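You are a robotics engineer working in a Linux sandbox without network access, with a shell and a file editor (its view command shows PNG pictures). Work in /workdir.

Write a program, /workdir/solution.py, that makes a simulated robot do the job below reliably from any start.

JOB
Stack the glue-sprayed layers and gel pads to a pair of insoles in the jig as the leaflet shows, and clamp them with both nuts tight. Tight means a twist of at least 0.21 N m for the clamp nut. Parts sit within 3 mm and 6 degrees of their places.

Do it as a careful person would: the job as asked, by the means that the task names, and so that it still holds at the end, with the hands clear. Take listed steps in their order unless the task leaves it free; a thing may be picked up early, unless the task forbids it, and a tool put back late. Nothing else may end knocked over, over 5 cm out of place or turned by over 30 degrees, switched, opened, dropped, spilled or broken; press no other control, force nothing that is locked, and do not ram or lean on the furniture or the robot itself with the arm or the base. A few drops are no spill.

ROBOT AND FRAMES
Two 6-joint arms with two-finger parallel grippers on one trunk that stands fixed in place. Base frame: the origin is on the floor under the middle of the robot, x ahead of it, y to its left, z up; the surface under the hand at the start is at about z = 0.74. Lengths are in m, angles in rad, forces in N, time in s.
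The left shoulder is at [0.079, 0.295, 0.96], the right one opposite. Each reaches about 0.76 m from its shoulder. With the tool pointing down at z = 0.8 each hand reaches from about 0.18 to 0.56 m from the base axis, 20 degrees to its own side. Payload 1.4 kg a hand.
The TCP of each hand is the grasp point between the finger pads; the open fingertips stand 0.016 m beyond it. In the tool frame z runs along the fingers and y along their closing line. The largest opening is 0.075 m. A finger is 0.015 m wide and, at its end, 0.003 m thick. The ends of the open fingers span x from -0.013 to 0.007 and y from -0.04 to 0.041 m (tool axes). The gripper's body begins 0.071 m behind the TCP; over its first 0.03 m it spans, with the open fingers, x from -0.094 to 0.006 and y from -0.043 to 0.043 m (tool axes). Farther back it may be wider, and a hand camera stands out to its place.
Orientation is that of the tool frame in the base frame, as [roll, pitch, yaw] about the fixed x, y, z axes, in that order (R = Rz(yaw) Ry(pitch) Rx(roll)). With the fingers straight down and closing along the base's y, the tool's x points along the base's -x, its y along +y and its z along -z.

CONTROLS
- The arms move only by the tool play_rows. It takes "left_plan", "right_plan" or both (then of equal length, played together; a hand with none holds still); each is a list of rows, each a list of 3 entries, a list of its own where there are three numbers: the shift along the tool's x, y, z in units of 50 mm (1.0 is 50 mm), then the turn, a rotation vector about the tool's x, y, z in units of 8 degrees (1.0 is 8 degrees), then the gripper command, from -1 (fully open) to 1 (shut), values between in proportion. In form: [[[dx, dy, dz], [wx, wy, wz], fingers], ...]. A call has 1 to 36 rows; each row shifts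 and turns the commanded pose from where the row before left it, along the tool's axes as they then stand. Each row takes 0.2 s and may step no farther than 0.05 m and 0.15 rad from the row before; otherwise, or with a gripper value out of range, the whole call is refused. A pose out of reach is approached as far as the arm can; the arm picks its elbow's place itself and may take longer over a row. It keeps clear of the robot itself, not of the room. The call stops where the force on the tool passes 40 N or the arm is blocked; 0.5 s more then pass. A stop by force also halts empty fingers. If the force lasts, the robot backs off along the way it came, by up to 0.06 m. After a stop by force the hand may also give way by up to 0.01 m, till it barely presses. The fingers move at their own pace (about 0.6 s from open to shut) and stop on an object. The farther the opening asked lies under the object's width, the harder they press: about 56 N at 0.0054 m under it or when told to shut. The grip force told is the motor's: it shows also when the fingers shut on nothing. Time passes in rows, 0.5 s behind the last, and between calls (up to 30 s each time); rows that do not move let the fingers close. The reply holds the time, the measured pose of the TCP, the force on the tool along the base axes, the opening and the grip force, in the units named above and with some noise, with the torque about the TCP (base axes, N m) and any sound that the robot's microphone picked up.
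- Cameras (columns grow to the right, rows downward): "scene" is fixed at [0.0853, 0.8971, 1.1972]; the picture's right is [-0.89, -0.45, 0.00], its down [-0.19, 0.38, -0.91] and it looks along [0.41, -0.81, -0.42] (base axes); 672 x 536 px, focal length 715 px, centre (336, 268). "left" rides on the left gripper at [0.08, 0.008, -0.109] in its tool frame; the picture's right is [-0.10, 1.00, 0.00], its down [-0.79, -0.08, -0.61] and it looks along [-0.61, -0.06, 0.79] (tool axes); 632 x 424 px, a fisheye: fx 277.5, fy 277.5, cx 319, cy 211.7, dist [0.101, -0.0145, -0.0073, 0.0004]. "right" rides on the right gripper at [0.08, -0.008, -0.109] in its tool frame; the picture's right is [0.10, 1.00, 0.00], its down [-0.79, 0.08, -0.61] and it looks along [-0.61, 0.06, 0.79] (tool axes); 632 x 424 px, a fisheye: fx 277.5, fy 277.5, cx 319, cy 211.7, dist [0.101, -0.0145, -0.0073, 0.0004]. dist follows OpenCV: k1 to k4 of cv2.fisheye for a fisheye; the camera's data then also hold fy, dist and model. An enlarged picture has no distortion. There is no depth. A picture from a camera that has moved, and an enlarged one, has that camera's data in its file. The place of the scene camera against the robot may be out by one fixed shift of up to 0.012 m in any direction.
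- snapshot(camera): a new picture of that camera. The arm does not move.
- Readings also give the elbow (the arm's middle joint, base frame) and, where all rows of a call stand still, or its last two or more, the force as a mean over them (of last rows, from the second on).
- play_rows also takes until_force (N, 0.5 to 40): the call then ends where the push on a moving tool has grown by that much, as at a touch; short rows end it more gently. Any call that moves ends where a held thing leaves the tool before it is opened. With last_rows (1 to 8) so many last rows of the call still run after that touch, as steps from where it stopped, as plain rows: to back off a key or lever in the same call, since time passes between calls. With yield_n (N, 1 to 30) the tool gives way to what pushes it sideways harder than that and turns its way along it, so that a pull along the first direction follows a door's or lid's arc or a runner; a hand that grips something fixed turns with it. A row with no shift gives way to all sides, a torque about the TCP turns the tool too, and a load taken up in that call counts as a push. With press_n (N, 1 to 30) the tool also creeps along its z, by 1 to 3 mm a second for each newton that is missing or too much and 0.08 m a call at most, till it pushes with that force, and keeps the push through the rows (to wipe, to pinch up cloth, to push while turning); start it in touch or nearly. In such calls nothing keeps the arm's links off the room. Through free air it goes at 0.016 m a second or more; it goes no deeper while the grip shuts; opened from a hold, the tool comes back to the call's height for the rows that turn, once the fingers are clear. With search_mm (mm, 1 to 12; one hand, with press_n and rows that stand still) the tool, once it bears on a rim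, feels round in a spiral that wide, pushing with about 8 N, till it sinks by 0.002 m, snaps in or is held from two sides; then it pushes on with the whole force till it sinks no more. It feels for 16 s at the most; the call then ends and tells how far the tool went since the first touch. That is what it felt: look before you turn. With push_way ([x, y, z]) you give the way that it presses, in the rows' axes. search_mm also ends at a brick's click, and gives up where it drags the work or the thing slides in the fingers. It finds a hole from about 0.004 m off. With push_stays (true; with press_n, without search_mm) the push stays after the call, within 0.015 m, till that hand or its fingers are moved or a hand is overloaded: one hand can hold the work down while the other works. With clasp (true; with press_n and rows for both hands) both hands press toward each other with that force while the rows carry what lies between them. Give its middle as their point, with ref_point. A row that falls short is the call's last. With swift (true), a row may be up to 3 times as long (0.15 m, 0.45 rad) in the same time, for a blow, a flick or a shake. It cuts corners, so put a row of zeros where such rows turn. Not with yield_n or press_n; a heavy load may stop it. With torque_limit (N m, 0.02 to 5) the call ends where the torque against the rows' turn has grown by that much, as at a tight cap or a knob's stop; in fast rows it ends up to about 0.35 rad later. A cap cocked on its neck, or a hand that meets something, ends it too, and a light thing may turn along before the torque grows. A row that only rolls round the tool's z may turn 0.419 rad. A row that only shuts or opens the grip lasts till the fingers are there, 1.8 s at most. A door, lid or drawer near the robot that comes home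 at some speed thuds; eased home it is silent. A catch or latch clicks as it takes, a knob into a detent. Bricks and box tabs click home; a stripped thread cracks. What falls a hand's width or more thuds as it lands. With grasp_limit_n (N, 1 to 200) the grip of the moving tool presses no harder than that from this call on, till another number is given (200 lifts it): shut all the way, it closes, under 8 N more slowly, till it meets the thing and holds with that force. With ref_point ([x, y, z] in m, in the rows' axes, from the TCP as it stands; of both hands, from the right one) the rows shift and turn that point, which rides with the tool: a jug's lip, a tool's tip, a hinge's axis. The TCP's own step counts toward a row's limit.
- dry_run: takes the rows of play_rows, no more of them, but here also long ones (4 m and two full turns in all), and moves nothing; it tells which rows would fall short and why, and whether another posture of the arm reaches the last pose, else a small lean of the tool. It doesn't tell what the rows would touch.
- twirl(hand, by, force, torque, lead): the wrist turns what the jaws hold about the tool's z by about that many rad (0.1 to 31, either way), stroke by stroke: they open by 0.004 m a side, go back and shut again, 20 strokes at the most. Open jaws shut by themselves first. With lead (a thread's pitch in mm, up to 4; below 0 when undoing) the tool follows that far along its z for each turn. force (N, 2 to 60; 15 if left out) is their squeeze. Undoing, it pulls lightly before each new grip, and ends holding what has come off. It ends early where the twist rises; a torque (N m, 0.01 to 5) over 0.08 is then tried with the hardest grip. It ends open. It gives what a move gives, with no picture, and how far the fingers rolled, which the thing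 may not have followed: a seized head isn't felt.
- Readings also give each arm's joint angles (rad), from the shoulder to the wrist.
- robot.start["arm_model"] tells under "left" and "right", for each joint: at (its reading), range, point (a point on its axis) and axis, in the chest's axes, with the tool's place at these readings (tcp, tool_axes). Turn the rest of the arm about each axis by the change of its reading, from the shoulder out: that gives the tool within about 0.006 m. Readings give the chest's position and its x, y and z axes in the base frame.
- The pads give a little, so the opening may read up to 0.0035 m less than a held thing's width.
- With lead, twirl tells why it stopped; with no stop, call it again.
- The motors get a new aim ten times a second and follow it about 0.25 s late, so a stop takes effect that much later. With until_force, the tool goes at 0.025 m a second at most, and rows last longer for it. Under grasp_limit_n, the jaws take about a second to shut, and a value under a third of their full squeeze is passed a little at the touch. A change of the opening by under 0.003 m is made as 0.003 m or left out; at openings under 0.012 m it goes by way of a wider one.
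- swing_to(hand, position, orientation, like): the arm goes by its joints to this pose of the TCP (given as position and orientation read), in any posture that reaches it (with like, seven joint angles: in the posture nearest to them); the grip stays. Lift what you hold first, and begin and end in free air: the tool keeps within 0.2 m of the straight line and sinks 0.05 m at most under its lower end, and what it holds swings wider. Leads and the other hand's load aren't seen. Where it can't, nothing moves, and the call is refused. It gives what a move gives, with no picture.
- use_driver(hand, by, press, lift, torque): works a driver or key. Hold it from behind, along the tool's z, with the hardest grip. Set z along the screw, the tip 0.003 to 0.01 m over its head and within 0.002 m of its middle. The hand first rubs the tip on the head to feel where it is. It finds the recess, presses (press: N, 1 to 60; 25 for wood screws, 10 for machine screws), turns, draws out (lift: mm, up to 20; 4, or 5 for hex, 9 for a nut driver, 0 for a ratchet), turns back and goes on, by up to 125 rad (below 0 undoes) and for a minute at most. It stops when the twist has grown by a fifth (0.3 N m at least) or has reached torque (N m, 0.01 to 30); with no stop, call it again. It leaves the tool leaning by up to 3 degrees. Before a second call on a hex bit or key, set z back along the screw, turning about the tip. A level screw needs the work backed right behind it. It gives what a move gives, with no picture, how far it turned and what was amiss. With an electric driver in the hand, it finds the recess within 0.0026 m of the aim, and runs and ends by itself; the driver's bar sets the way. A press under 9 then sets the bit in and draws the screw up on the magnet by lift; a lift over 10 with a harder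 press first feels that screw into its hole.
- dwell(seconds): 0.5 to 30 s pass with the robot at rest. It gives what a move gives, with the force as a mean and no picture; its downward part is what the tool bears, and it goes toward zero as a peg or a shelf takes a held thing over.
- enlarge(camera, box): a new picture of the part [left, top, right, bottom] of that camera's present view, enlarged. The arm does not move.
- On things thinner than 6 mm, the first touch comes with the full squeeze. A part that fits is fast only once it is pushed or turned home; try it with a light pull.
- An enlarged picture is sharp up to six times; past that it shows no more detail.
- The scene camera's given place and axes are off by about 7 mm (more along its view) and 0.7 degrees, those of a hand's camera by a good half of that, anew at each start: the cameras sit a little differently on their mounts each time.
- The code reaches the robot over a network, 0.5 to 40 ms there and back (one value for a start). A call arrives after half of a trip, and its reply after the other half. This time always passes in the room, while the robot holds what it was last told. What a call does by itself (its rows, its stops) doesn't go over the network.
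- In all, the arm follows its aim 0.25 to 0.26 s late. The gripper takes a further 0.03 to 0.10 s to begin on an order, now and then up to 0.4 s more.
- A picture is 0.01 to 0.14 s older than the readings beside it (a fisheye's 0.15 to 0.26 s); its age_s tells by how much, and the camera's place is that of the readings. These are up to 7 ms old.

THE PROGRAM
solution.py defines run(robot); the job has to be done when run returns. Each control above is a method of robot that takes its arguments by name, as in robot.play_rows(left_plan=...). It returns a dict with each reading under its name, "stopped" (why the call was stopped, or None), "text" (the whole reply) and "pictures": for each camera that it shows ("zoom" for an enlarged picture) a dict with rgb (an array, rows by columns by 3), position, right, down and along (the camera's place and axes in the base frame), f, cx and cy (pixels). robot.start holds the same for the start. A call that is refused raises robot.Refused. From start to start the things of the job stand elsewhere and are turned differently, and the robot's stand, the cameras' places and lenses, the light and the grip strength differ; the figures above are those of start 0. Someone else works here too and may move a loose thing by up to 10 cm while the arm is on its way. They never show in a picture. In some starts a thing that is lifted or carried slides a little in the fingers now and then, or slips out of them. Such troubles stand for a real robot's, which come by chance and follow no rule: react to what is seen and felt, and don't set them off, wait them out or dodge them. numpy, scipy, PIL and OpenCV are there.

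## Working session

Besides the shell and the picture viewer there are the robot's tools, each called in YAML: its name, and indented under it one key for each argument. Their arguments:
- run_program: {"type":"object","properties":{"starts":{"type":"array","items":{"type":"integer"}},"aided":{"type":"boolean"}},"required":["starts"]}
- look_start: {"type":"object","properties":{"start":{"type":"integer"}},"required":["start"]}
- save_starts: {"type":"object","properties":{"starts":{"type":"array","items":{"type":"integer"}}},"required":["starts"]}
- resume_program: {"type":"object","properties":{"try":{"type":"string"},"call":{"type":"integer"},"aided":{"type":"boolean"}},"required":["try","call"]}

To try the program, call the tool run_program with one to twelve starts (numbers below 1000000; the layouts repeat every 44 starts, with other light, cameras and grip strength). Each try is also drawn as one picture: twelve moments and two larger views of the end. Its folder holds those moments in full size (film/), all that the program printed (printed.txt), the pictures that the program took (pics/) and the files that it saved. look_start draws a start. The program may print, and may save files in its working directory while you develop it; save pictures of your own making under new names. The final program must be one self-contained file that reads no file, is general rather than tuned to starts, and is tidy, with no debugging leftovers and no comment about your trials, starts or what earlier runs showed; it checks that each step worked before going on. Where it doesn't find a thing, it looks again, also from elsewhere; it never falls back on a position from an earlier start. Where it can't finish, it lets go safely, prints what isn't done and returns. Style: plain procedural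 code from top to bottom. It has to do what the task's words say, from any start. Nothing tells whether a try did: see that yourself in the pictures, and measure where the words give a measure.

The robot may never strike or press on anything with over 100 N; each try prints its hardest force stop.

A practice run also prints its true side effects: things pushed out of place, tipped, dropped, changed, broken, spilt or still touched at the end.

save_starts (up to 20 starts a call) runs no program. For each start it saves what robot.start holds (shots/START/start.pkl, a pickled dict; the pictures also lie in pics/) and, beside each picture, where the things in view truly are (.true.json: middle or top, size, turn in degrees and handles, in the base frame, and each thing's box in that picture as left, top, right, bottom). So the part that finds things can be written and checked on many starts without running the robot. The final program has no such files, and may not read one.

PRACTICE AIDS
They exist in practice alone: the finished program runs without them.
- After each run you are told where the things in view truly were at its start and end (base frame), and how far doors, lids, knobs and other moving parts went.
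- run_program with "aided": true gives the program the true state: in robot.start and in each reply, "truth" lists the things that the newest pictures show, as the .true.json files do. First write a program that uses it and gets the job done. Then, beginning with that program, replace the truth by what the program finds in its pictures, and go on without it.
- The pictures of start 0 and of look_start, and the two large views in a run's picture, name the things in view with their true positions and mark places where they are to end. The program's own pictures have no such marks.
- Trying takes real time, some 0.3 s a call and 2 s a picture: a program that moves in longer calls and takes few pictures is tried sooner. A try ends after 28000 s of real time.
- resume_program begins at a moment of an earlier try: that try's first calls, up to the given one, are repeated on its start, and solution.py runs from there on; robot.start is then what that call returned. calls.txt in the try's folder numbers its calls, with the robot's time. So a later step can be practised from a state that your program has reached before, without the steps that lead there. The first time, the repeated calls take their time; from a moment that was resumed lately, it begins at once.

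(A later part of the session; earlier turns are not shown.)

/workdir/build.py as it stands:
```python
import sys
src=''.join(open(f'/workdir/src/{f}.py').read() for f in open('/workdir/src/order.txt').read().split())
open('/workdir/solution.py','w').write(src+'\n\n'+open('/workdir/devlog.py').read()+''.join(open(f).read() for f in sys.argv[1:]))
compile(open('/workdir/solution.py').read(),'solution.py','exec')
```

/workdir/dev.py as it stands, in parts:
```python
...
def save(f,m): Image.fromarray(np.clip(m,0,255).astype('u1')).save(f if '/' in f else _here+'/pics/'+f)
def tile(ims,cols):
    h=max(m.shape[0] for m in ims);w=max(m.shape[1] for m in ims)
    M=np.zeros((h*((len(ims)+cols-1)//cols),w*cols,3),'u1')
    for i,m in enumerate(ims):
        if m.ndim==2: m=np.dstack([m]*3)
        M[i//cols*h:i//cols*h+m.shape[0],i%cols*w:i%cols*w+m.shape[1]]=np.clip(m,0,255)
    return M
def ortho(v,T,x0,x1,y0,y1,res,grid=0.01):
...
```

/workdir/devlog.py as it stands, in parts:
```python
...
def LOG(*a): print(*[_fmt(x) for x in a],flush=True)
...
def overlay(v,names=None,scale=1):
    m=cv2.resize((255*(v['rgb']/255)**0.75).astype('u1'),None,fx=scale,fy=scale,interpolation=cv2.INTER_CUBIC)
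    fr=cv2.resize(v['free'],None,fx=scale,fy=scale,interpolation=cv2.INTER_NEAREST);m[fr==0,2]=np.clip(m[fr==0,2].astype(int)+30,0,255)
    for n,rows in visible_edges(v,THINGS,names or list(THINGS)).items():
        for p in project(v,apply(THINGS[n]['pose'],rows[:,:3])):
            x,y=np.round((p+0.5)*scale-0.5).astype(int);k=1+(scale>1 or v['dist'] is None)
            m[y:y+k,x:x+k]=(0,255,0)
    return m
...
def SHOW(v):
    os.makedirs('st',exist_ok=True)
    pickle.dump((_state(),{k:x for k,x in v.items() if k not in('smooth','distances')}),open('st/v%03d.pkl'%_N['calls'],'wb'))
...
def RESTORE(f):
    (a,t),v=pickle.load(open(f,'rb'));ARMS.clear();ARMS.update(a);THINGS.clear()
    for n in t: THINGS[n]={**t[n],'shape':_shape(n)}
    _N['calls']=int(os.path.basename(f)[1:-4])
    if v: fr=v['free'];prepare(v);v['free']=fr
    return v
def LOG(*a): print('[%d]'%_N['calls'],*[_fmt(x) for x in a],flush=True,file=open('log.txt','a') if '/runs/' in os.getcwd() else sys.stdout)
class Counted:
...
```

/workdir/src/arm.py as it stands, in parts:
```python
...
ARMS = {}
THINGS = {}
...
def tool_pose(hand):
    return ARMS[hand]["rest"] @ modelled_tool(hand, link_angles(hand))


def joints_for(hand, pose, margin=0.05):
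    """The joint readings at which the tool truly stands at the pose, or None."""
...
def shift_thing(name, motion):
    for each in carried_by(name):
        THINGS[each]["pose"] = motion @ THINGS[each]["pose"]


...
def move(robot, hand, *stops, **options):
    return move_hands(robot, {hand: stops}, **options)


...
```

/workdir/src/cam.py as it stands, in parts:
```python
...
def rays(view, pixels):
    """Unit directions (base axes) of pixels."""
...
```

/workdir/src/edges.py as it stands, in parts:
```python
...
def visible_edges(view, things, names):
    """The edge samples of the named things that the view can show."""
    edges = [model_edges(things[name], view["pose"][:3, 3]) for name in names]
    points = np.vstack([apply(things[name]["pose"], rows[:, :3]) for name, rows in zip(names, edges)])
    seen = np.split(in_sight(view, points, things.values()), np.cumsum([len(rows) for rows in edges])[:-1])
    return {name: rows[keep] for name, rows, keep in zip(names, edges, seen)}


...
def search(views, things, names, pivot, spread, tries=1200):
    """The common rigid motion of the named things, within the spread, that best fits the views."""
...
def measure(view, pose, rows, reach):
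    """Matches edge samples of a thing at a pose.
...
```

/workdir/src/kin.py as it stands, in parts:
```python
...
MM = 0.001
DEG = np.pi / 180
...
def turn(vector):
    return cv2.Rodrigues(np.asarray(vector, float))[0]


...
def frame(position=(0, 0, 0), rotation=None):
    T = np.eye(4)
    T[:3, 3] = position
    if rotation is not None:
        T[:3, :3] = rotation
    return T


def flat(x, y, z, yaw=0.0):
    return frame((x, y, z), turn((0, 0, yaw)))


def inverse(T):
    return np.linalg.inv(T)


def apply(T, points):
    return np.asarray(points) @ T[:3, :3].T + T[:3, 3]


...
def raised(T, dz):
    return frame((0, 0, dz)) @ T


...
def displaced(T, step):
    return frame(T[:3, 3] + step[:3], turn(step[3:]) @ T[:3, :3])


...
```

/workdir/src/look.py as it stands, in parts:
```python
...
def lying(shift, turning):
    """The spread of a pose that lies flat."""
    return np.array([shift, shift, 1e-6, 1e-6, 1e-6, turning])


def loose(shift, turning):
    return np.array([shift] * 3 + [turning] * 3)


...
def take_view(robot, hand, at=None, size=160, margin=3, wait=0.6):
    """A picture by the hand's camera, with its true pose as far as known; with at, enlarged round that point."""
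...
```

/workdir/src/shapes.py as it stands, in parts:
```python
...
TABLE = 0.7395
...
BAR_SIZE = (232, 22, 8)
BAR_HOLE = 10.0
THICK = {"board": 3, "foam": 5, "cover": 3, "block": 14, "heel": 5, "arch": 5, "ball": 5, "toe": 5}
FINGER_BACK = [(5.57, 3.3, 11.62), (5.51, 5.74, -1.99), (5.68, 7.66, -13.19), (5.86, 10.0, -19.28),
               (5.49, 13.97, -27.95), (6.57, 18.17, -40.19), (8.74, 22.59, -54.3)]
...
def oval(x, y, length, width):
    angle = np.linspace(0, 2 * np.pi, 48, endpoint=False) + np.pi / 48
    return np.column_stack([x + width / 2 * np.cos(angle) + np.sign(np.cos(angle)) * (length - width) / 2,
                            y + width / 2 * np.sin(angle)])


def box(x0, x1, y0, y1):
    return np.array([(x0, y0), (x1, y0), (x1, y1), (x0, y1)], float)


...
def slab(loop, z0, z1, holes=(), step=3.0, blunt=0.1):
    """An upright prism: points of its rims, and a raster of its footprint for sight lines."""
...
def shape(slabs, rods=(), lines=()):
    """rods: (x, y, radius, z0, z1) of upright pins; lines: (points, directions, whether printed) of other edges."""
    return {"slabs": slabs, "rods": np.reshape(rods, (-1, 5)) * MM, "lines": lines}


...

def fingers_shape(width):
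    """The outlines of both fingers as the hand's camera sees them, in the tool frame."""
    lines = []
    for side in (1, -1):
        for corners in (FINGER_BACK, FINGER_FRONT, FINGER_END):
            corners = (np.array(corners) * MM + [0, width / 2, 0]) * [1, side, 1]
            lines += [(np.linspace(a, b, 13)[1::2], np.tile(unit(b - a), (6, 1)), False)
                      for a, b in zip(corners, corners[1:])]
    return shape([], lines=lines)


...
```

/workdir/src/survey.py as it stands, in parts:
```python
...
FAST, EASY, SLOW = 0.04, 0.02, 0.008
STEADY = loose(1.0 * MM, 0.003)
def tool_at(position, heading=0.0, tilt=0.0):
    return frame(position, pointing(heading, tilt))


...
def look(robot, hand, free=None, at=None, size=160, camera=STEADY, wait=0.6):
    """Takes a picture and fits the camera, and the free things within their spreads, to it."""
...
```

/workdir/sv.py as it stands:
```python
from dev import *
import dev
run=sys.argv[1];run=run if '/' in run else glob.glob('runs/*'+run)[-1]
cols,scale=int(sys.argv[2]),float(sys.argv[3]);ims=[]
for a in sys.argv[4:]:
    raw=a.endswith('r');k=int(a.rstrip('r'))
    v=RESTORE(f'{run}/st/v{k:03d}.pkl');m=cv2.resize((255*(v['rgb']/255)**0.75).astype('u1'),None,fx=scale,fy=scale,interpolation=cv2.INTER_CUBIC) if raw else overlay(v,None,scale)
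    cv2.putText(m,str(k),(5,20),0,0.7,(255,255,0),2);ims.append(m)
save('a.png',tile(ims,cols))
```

View /workdir/pics/a.png

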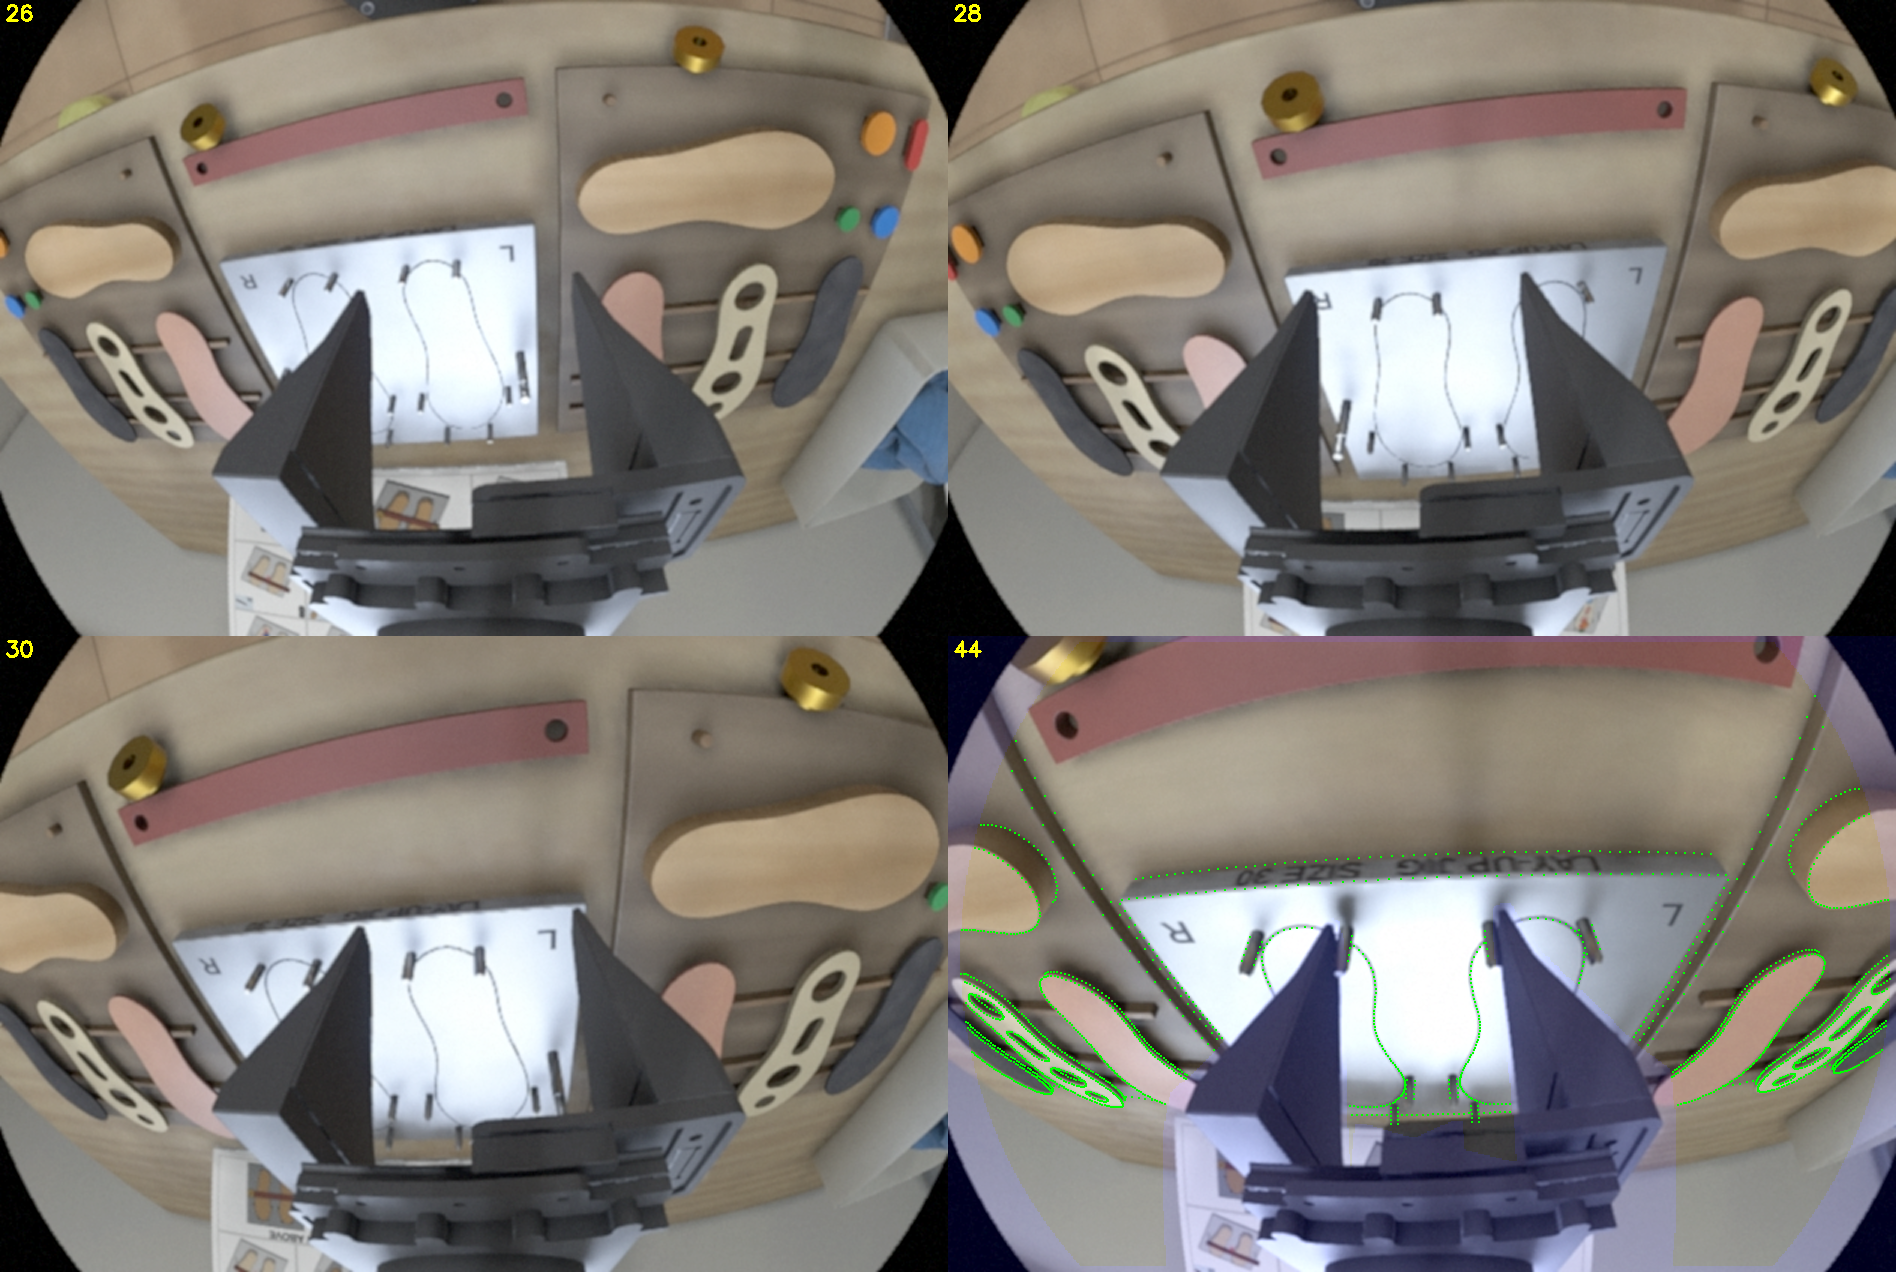

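```bash
cd /workdir && export OMP_NUM_THREADS=1 OPENBLAS_NUM_THREADS=1 && cat > /tmp/a.py <<'EOF'
import sys;sys.path.insert(0,'/workdir')
from dev import *
def tri(obs):
    A=np.zeros((3,3));b=np.zeros(3)
    for k,px in obs:
        v=RESTORE('runs/013_start13/st/v%03d.pkl'%k);d=rays(v,np.array(px)/1.5);P=np.eye(3)-np.outer(d,d);A+=P;b+=P@v['pose'][:3,3]
    return np.linalg.solve(A,b)
print('nutL',tri([(26,(699,50)),(28,(1833-948,82)),(30,(815,678-636))]))
print('nutR',tri([(26,(202,126)),(28,(1292-948,101)),(30,(137,766-636))]))
print('holeL',tri([(26,(504,100)),(28,(1664-948,109)),(30,(556,731-636))]))
print('holeR',tri([(26,(202,168)),(28,(1278-948,157)),(30,(141,822-636))]))
print(THINGS['jig']['pose'],THINGS['left tray']['pose'])
EOF
python /tmp/a.py
```

```text
nutL [0.279 0.235 0.755]
nutR [ 0.282 -0.069  0.752]
holeL [0.304 0.12  0.748]
holeR [ 0.31  -0.086  0.747]
[[ 1.     0.021 -0.     0.498]
 [-0.021  1.     0.     0.012]
 [ 0.    -0.     1.     0.739]
 [ 0.     0.     0.     1.   ]] [[ 1.     0.01  -0.     0.524]
 [-0.01   1.    -0.     0.31 ]
 [-0.     0.     1.     0.74 ]
 [ 0.     0.     0.     1.   ]]
```

```bash
cd /workdir && cat > /tmp/t1.py <<'EOF'
def run(robot):
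    robot=Counted(robot);RESTORE('/workdir/runs/011_start13/st/c023.pkl');robot.start=pickle.load(open('/workdir/shots/13/start.pkl','rb'))
    h='left'
    move(robot,'right',(tool_at((0.35,-0.4,0.9)),FAST))
    J0=THINGS['jig']['pose'];N=np.array([0.279,0.235,0.752]);peg=apply(THINGS['left tray']['pose'],(-0.212,-0.135,0.014));hole=np.array([0.304,0.12,0.746]);stud=apply(J0,(0,0.1031,0.05))
    ARMS[h]['opening']=0.075
    def Z(at,size):
        v=take_view(robot,h,at,size,wait=0);SHOW(v)
    for (x,y,z,hd,t),ats in[((0.36,0.2,0.79,0,0),[N,peg,hole]),((0.29,0.16,0.79,-90,10),[N,hole]),((0.29,0.27,0.79,-90,35),[N,peg,hole]),((0.29,0.19,0.79,70,35),[N]),((0.30,0.30,0.79,80,15),[N,peg]),((0.33,0.235,0.79,0,20),[N]),((0.47,0.14,0.79,-10,32),[stud])]:
        T=tool_at((x,y,z),hd*DEG,t*DEG)
        if joints_for(h,T) is None or joints_for(h,raised(T,0.06)) is None: LOG('no',x,y,z,hd,t);continue
        move(robot,h,(raised(tool_pose(h),0.03),FAST),(raised(T,0.06),FAST),(T,EASY));look(robot,h,camera=STEADY*3)
        for a in ats: Z(a,130 if a is N or a is stud else 110)
EOF
python build.py /tmp/t1.py
```

```text
(no output)
```

resume_program:
  try: "011_start13"
  call: 23

```text
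start 13: the program ran to its end; ended at 65 s after 28 calls; force stops 0; side effects: none; picture: runs/014_start13/film.png
truly, at the start (base frame, m): lay-up jig middle [0.495, 0.01, 0.772], turned -90.0 degrees; left-foot fibre board middle [0.517, 0.208, 0.758], turned -89.0 degrees; left-foot cut-out foam layer middle [0.516, 0.308, 0.759], turned -89.0 degrees; left-foot top cover middle [0.514, 0.408, 0.758], turned -89.0 degrees; left-foot press block middle [0.354, 0.251, 0.756], turned 1.0 degrees; heel gel pad middle [0.386, 0.426, 0.758], turned -89.0 degrees; arch gel pad middle [0.318, 0.435, 0.758], turned -89.0 degrees; ball gel pad middle [0.313, 0.385, 0.758], turned -89.0 degrees; toe gel pad middle [0.383, 0.379, 0.758], turned -89.0 degrees; right-foot fibre board middle [0.511, -0.189, 0.758], turned -90.0 degrees; right-foot cut-out foam layer middle [0.511, -0.289, 0.759], turned -90.0 degrees; right-foot top cover middle [0.51, -0.389, 0.758], turned -90.0 degrees; right-foot press block middle [0.348, -0.232, 0.756], turned 180.0 degrees; heel gel pad middle [0.382, -0.407, 0.758], turned -90.0 degrees; arch gel pad middle [0.313, -0.417, 0.758], turned -90.0 degrees; ball gel pad middle [0.309, -0.367, 0.758], turned -90.0 degrees
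truly, at the end (base frame, m): lay-up jig middle [0.495, 0.01, 0.772], turned -90.0 degrees; left-foot fibre board middle [0.517, 0.208, 0.758], turned -89.0 degrees; left-foot cut-out foam layer middle [0.516, 0.308, 0.759], turned -89.0 degrees; left-foot top cover middle [0.514, 0.408, 0.758], turned -89.0 degrees; left-foot press block middle [0.354, 0.251, 0.756], turned 1.0 degrees; arch gel pad middle [0.318, 0.435, 0.758], turned -89.0 degrees; ball gel pad middle [0.313, 0.385, 0.758], turned -89.0 degrees; right-foot fibre board middle [0.511, -0.189, 0.758], turned -90.0 degrees; right-foot cut-out foam layer middle [0.511, -0.289, 0.759], turned -90.0 degrees; right-foot top cover middle [0.51, -0.389, 0.758], turned -90.0 degrees; right-foot press block middle [0.348, -0.232, 0.756], turned 180.0 degrees; heel gel pad middle [0.382, -0.407, 0.758], turned -90.0 degrees; arch gel pad middle [0.313, -0.417, 0.758], turned -90.0 degrees; ball gel pad middle [0.309, -0.367, 0.758], turned -90.0 degrees; toe gel pad middle [0.379, -0.36, 0.758], turned -90.0 degrees; clamp bar middle [0.305, 0.011, 0.744], turned -87.0 degrees
```

```bash
cd /workdir && export OMP_NUM_THREADS=1 OPENBLAS_NUM_THREADS=1 && cut -c1-150 runs/014_start13/log.txt; ls runs/014_start13/st; python sv.py 014_start13 4 0.7 27r 32r 36r 41r 44r 48r 28r 37r 29r 33r 38r 51r; python -c "
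from PIL import Image;print(Image.open('/workdir/pics/a.png').size)"
```

```text
[26] look left [-0.25  0.36  0.35  0.68  2.72 -1.06] Ltray:113/0.93 Lboard:172/0.85 Lfoam:23/0.74 Lblock:228/0.96 Lheel:86/0.95 Lball:97/1.00 Ltoe:62/
[31] look left [-0.44  0.35  0.3   2.03 -0.28 -1.37] Lboard:79/0.86 Lblock:112/0.96
[35] look left [-0.18 -1.45  1.51 -2.89 -2.4  -1.33] Ltray:38/1.00 Lfoam:93/0.91 Lblock:185/0.96
[40] look left [ 1.39  2.75  1.97 -1.92 -2.65 -1.18] Lboard:257/0.94 Lblock:234/0.96 Lball:98/0.81 Ltoe:52/0.96
[43] look left [ 0.15  1.    1.48 -0.37 -0.56  0.57] Ltray:78/0.88 Lfoam:455/0.89 Lblock:186/0.97 Lheel:50/0.82 Larch:101/1.00 Lball:98/0.95
[47] look left [ 1.02 -0.37 -0.63  0.93 -0.85 -0.54] Ltray:123/0.89 Lboard:259/0.98 Lfoam:167/0.92 Lblock:224/0.90 Lheel:86/0.98 Larch:91/0.99 Lball:9
[50] look left [ 0.54  0.15  0.29  1.34  1.32 -2.06] Ltray:43/0.95 Lboard:152/0.97 Lfoam:394/0.95 Lblock:15/1.00 jig:635/0.90
v026.pkl
v027.pkl
v028.pkl
v029.pkl
v031.pkl
v032.pkl
v033.pkl
v035.pkl
v036.pkl
v037.pkl
v038.pkl
v040.pkl
v041.pkl
v043.pkl
v044.pkl
v045.pkl
v047.pkl
v048.pkl
v050.pkl
v051.pkl
(1768, 1326)
```

View /workdir/pics/a.png

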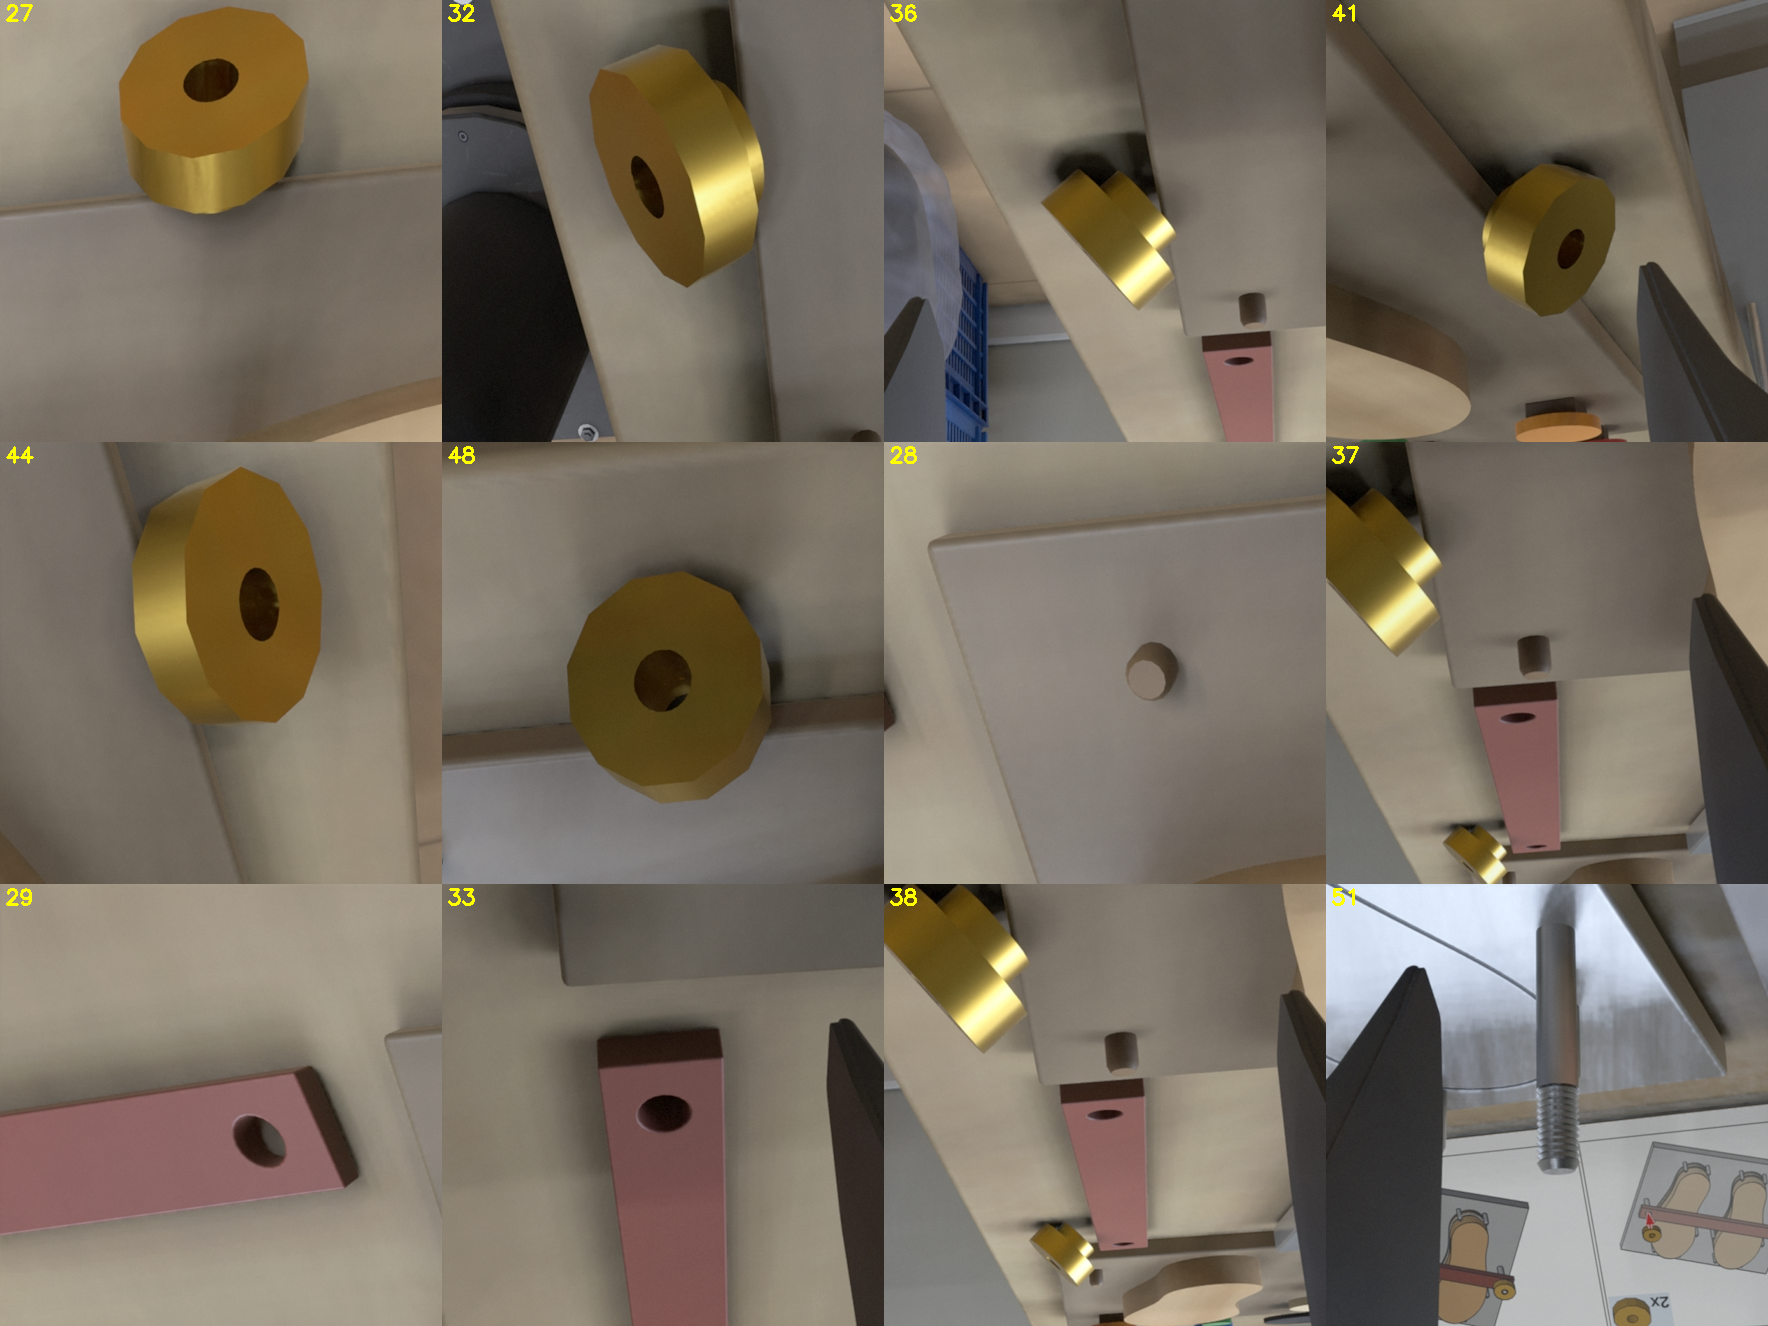

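```bash
cd /workdir && export OMP_NUM_THREADS=1 OPENBLAS_NUM_THREADS=1 && python - <<'EOF'
s=open('src/shapes.py').read()
s=s.replace("BAR_HOLE = 10.0\n","BAR_HOLE = 10.0\nNUT = {\"corners\": 30.0, \"boss\": 20.0, \"bore\": 8.6, \"neck\": 5.0, \"height\": 15.0}\n")
s=s.replace('''def fingers_shape(width):''','''def nut_shape():
    angle = (np.arange(12) + 0.5) * 30 * DEG
    head = NUT["corners"] / 2 * np.column_stack([np.cos(angle), np.sin(angle)])
    return shape([slab(head, NUT["neck"], NUT["height"], [oval(0, 0, NUT["bore"], NUT["bore"])], 1.2),
                  slab(oval(0, 0, NUT["boss"], NUT["boss"]), 0, NUT["neck"], step=1.2)])


def fingers_shape(width):''')
open('src/shapes.py','w').write(s)
EOF
cat > /tmp/a.py <<'EOF'
import sys;sys.path.insert(0,'/workdir')
from dev import *
import dev
from scipy.optimize import least_squares
V=[RESTORE('runs/014_start13/st/v%03d.pkl'%k) for k in(27,32,36,41,44,48)]
# hole centres
hp={0:(211,80),1:(647-442,187),3:(1571-1326,249),4:(259,604-442),5:(663-442,680-442)}
A=np.zeros((3,3));b=np.zeros(3)
for i,px in hp.items():
    d=rays(V[i],np.array(px)/0.7);P=np.eye(3)-np.outer(d,d);A+=P;b+=P@V[i]['pose'][:3,3]
c=np.linalg.solve(A,b);print(c)
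T=frame(c,turn((0,-0.78,0)))@frame((0,0,-0.015))
THINGS.clear();THINGS['nut']={'shape':nut_shape(),'pose':T,'on':None}
for sp in ([.002,.002,.002,.5,.5,.27],[.001,.001,.001,.1,.1,.27]):
    M,s=search(V,THINGS,['nut'],THINGS['nut']['pose']@frame((0,0,0.015)),sp,3000);shift_thing('nut',M);print(s)
T0=THINGS['nut']['pose'];P0=[v['pose'].copy() for v in V]
for v in V:
    M,s=search([v],THINGS,['nut'],T0,loose(.003,0),500);v['pose']=inverse(M)@v['pose']
keys=list(NUT)
for it in range(8):
    reach=[20,12,8,6,4,3,3,3][it]
    rowsA=[];bs=[]
    for i,v in enumerate(V):
        rows=visible_edges(v,THINGS,['nut'])['nut'];T=THINGS['nut']['pose']
        pts,g,o,nz=measure(v,T,rows,reach);r=np.hypot(rows[:,0],rows[:,1])*1000;z=rows[:,2]*1000
        rad=np.c_[rows[:,:2],0*r]@T[:3,:3].T;gr=(g*rad).sum(1);gz=g@T[:3,2]*MM
        head=r>12;bore=r<6;boss=~head&~bore
        G=np.c_[gr*head/NUT['corners'],gr*boss/NUT['boss'],gr*bore/NUT['bore'],gz*(abs(z-NUT['neck'])<.01),gz*(abs(z-NUT['height'])<.01)]
        C=np.zeros((len(r),3*len(V)));C[:,3*i:3*i+3]=-g
        rowsA.append(np.c_[G,g,np.cross(pts-T[:3,3],g),C]/nz[:,None]);bs.append(np.nan_to_num(o/nz,nan=1e4))
    A=np.vstack(rowsA);b=np.concatenate(bs);x=np.zeros(A.shape[1]);sp=np.r_[[5]*5,loose(.01,.3),[.0008]*(3*len(V))]
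    tot=np.r_[np.zeros(11),np.concatenate([(v['pose']-p)[:3,3] for v,p in zip(V,P0)])]
    for k in range(8):
        W=A.T/(1+((b-A@x)/max(1,reach*.65**k))**2)**2;x=np.linalg.solve(W@A+np.diag(sp**-2.),W@b-tot/sp**2)
    for k,d in zip(keys,x): NUT[k]+=d
    THINGS['nut']={'shape':nut_shape(),'pose':displaced(T,x[5:11]),'on':None}
    for i,v in enumerate(V): v['pose']=frame(x[11+3*i:14+3*i])@v['pose']
    print({k:round(x,2) for k,x in NUT.items()},np.mean(abs(b-A@x)<1.5))
T=THINGS['nut']['pose'];print(T,np.arccos(T[2,2])/DEG,tot[11:]*1000)
sh=THINGS['nut']['shape'];print([ (apply(T,s['points']+[0,0,s['z'][0]])[:,2].min()-TABLE)*1000 for s in sh['slabs']])
save('a.png',tile([overlay(v,['nut']) for v in V],3))
EOF
python /tmp/a.py
```

```text
[0.274 0.234 0.757]
0.5298957711311271
0.5246250016772331
{'corners': np.float64(30.06), 'boss': np.float64(18.66), 'bore': np.float64(8.57), 'neck': np.float64(5.84), 'height': np.float64(15.98)} 0.8013902681231381
{'corners': np.float64(30.02), 'boss': np.float64(18.07), 'bore': np.float64(8.56), 'neck': np.float64(5.99), 'height': np.float64(16.12)} 0.8434959349593496
{'corners': np.float64(30.02), 'boss': np.float64(17.98), 'bore': np.float64(8.56), 'neck': np.float64(6.02), 'height': np.float64(16.15)} 0.863265306122449
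{'corners': np.float64(30.03), 'boss': np.float64(17.99), 'bore': np.float64(8.56), 'neck': np.float64(6.02), 'height': np.float64(16.14)} 0.8721881390593047
{'corners': np.float64(30.03), 'boss': np.float64(17.97), 'bore': np.float64(8.56), 'neck': np.float64(6.02), 'height': np.float64(16.15)} 0.8761514841351075
{'corners': np.float64(30.03), 'boss': np.float64(17.97), 'bore': np.float64(8.56), 'neck': np.float64(6.02), 'height': np.float64(16.15)} 0.8773006134969326
{'corners': np.float64(30.03), 'boss': np.float64(17.98), 'bore': np.float64(8.56), 'neck': np.float64(6.02), 'height': np.float64(16.15)} 0.8802456499488229
{'corners': np.float64(30.03), 'boss': np.float64(17.98), 'bore': np.float64(8.56), 'neck': np.float64(6.02), 'height': np.float64(16.15)} 0.8781985670419652
[[ 0.612 -0.075 -0.788  0.286]
 [-0.035  0.992 -0.122  0.236]
 [ 0.79   0.103  0.604  0.747]
 [ 0.     0.     0.     1.   ]] 52.849669086184484 [-0.125 -0.05  -0.092 -0.258  0.063  0.562 -0.068 -0.105  0.165  0.54  -0.227 -0.492  0.119  0.468 -0.336 -0.209 -0.149  0.193]
[np.float64(-0.7453684817130268), np.float64(0.3302873741717338)]
```

View /workdir/pics/a.png

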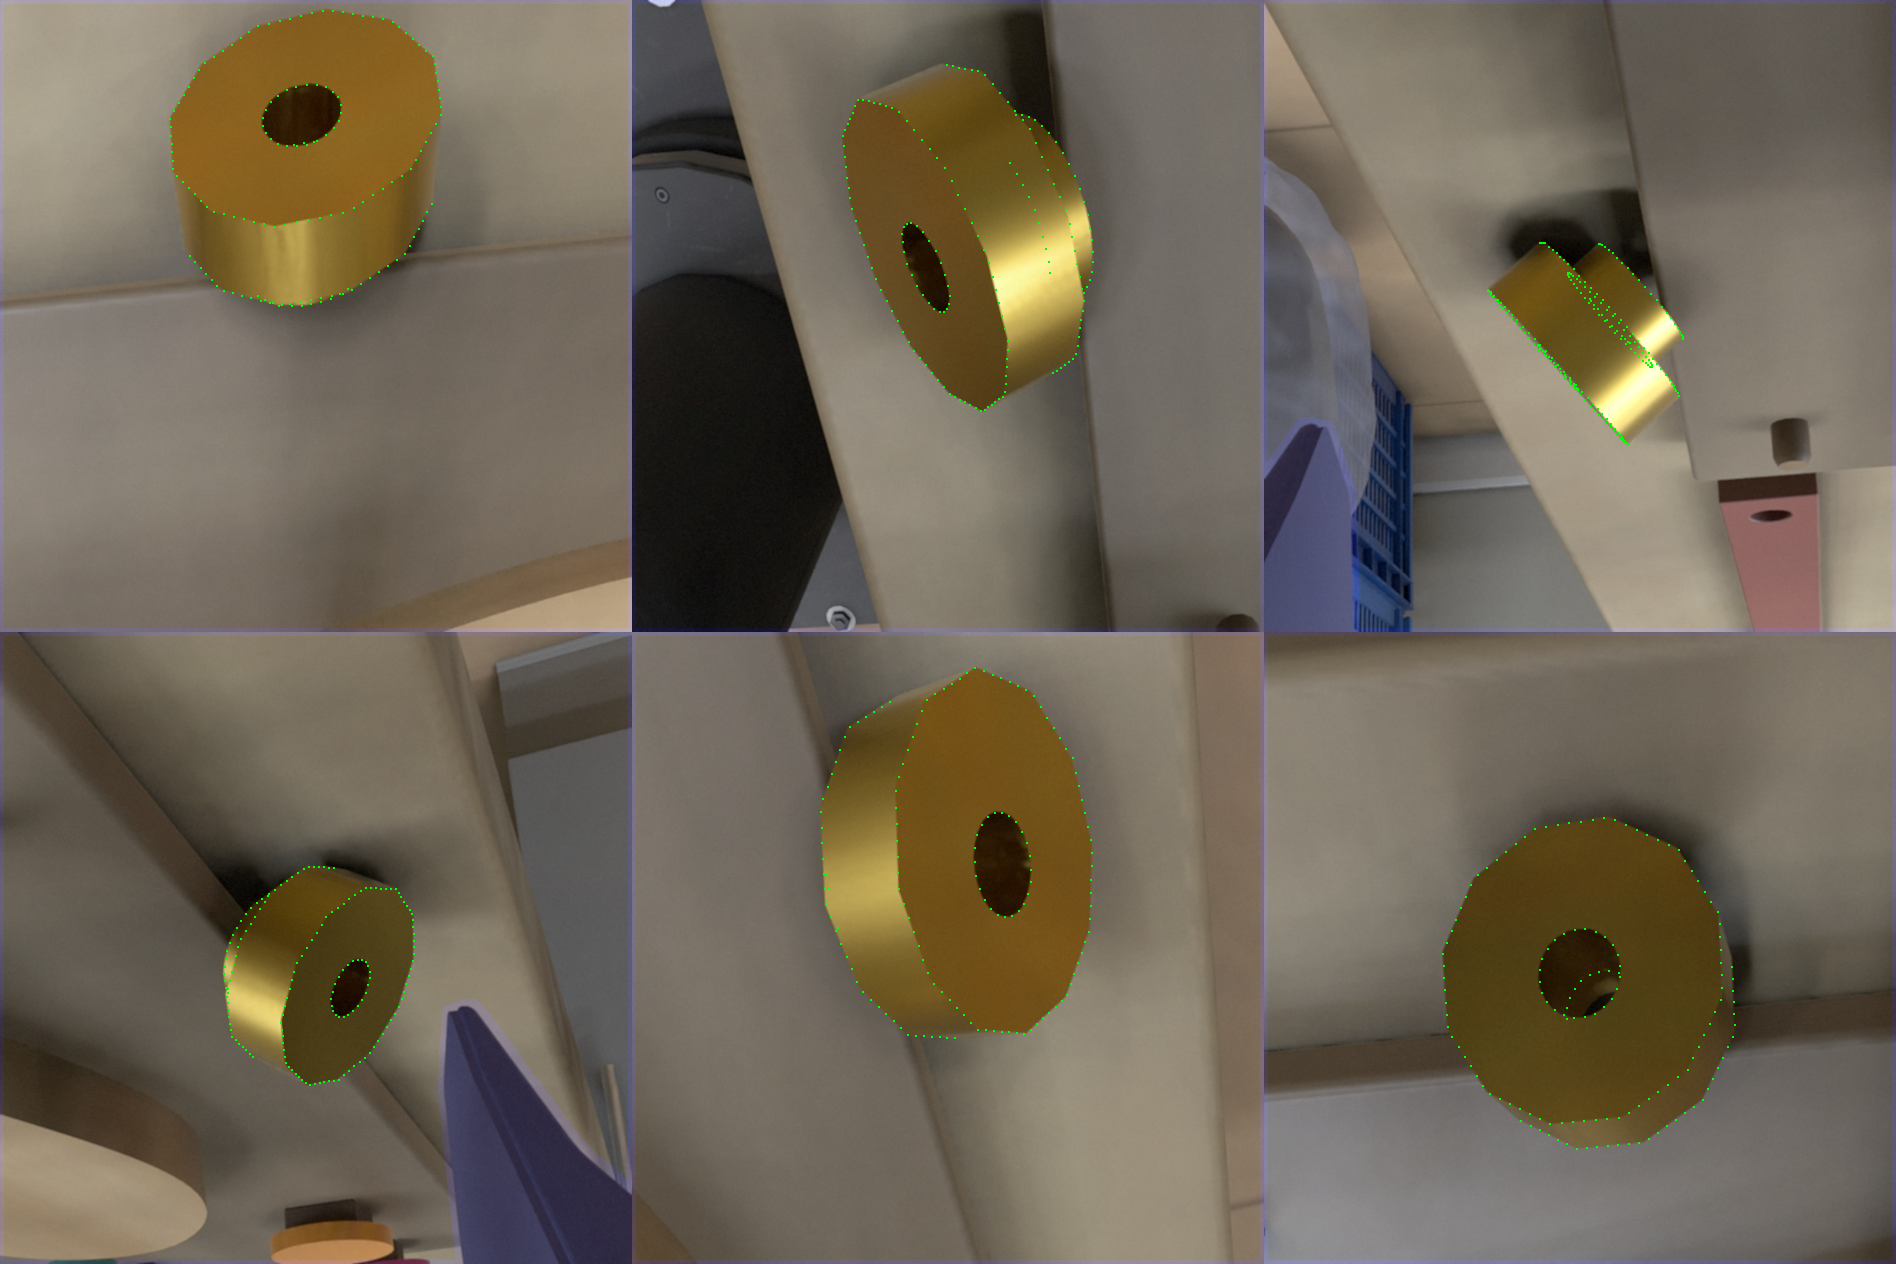

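```bash
cd /workdir && export OMP_NUM_THREADS=1 OPENBLAS_NUM_THREADS=1 && python - <<'EOF'
s=open('src/shapes.py').read()
s=s.replace('NUT = {"corners": 30.0, "boss": 20.0, "bore": 8.6, "neck": 5.0, "height": 15.0}\n','NUT_WIDTH, NUT_HEIGHT, NUT_BORE, BOSS_WIDTH, BOSS_HEIGHT = 30, 16, 8.55, 18, 6\n')
a=s.index('def nut_shape');b=s.index('def fingers_shape')
s=s[:a]+'''def nut_shape():
    angle = (np.arange(12) + 0.5) * 30 * DEG
    head = NUT_WIDTH / 2 * np.column_stack([np.cos(angle), np.sin(angle)])
    return shape([slab(head, BOSS_HEIGHT, NUT_HEIGHT, [oval(0, 0, NUT_BORE, NUT_BORE)], 1.2),
                  slab(oval(0, 0, BOSS_WIDTH, BOSS_WIDTH), 0, BOSS_HEIGHT + 3, step=1.2)])


'''+s[b:]
open('src/shapes.py','w').write(s)
EOF
cat > /tmp/a.py <<'EOF'
import sys;sys.path.insert(0,'/workdir')
from dev import *
import dev
V=[RESTORE('runs/014_start13/st/v%03d.pkl'%k) for k in(29,33,38)]+[RESTORE('runs/013_start13/st/v%03d.pkl'%k) for k in(26,28,30,32)]
P=np.array([232,22,8,10,10,103.1])
def shp():
    return shape([slab(box(-P[0]/2,P[0]/2,-P[1]/2,P[1]/2),0,P[2],[oval(P[5],0,P[3],P[3]),oval(-P[5],0,P[4],P[4])],1.0)])
THINGS['bar']={'shape':shp(),'pose':flat(0.307,0.017,TABLE,np.pi/2+0.03),'on':None}
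M,s=search(V,THINGS,['bar'],THINGS['bar']['pose'],lying(.004,.03),1000);shift_thing('bar',M);print(s)
P0=[v['pose'].copy() for v in V]
for it in range(8):
    reach=[20,12,8,6,4,3,3,3][it];rowsA=[];bs=[];n=len(P)
    for i,v in enumerate(V):
        rows=visible_edges(v,THINGS,['bar'])['bar'];T=THINGS['bar']['pose']
        pts,g,o,nz=measure(v,T,rows,reach if i<3 else 4);x,y,z=(rows[:,:3]*1000).T;gl=g@T[:3,:3]*MM
        hole=np.hypot(abs(x)-P[5],y)<7;end=abs(x)>P[0]/2-.01;sd=~hole&~end;hr=gl[:,0]*(x-np.sign(x)*P[5])+gl[:,1]*y
        G=np.c_[gl[:,0]*np.sign(x)*end/2,gl[:,1]*np.sign(y)*sd/2,gl[:,2]*(z>1),hr*hole*(x>0)/P[3],hr*hole*(x<0)/P[4],gl[:,0]*np.sign(x)*hole]
        C=np.zeros((len(x),3*len(V)));C[:,3*i:3*i+3]=-g
        rowsA.append(np.c_[G,g,np.cross(pts-T[:3,3],g),C]/nz[:,None]);bs.append(np.nan_to_num(o/nz,nan=1e4))
    A=np.vstack(rowsA);b=np.concatenate(bs);x=np.zeros(A.shape[1]);sp=np.r_[[5]*n,loose(.01,.3),[.0005]*(3*len(V))]
    tot=np.r_[np.zeros(n+6),np.concatenate([(v['pose']-p)[:3,3] for v,p in zip(V,P0)])]
    for k in range(8):
        W=A.T/(1+((b-A@x)/max(1,reach*.65**k))**2)**2;x=np.linalg.solve(W@A+np.diag(sp**-2.),W@b-tot/sp**2)
    P=P+x[:n];THINGS['bar']={'shape':shp(),'pose':displaced(T,x[n:n+6]),'on':None}
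    for i,v in enumerate(V): v['pose']=frame(x[n+6+3*i:n+9+3*i])@v['pose']
    print(P,np.mean(abs(b-A@x)<1.5))
print(THINGS['bar']['pose'])
ims=[overlay(v,['bar']) for v in V[:2]]
v=RESTORE('runs/014_start13/st/v051.pkl');J=THINGS['jig']['pose'];c=apply(J,(0,.1031,0));d=c-v['pose'][:3,3];a=np.arctan2(d[1],d[0])
F=flat(*c,a)@frame((0,0,0),np.array([[0,0,-1],[-1,0,0],[0,1,0.]]))
ims.append(ortho(v,F,-0.012,0.012,0.035,0.071,0.00005,0.002))
v=RESTORE('runs/014_start13/st/v028.pkl');ims.append(ortho(v,THINGS['left tray']['pose']@frame((0,0,.009)),-0.226,-0.198,-0.15,-0.12,0.00005,0.002))
save('a.png',tile(ims,4)[:,:2450])
v2=RESTORE('runs/014_start13/st/v037.pkl');A=np.zeros((3,3));b=np.zeros(3)
for w,px in((v,(1148-884,679-442)),(v2,(1535-1326,672-442))):
    d=rays(w,np.array(px)/0.7);Q=np.eye(3)-np.outer(d,d);A+=Q;b+=Q@w['pose'][:3,3]
print('peg top',apply(inverse(THINGS['left tray']['pose']),np.linalg.solve(A,b))*1000)
EOF
python /tmp/a.py
```

```text
0.7713228708548512
[231.386  21.822   8.819   9.888   9.143 102.845] 0.7788896831069811
[231.135  21.786   9.285   9.885   9.116 102.731] 0.8213285823364724
[231.051  21.757   9.868   9.905   9.078 102.697] 0.839632277834525
[231.012  21.738   9.965   9.915   9.055 102.685] 0.8549872122762149
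[230.986  21.74    9.982   9.919   9.061 102.676] 0.8534526854219949
[230.962  21.743  10.038   9.923   9.051 102.666] 0.853121801432958
[230.945  21.746  10.092   9.919   9.055 102.657] 0.8530842078320963
[230.959  21.745  10.089   9.921   9.055 102.666] 0.8553507424475166
[[-0.027 -1.     0.01   0.306]
 [ 1.    -0.027  0.001  0.017]
 [-0.     0.01   1.     0.737]
 [ 0.     0.     0.     1.   ]]
peg top [-214.402 -131.023   16.044]
```

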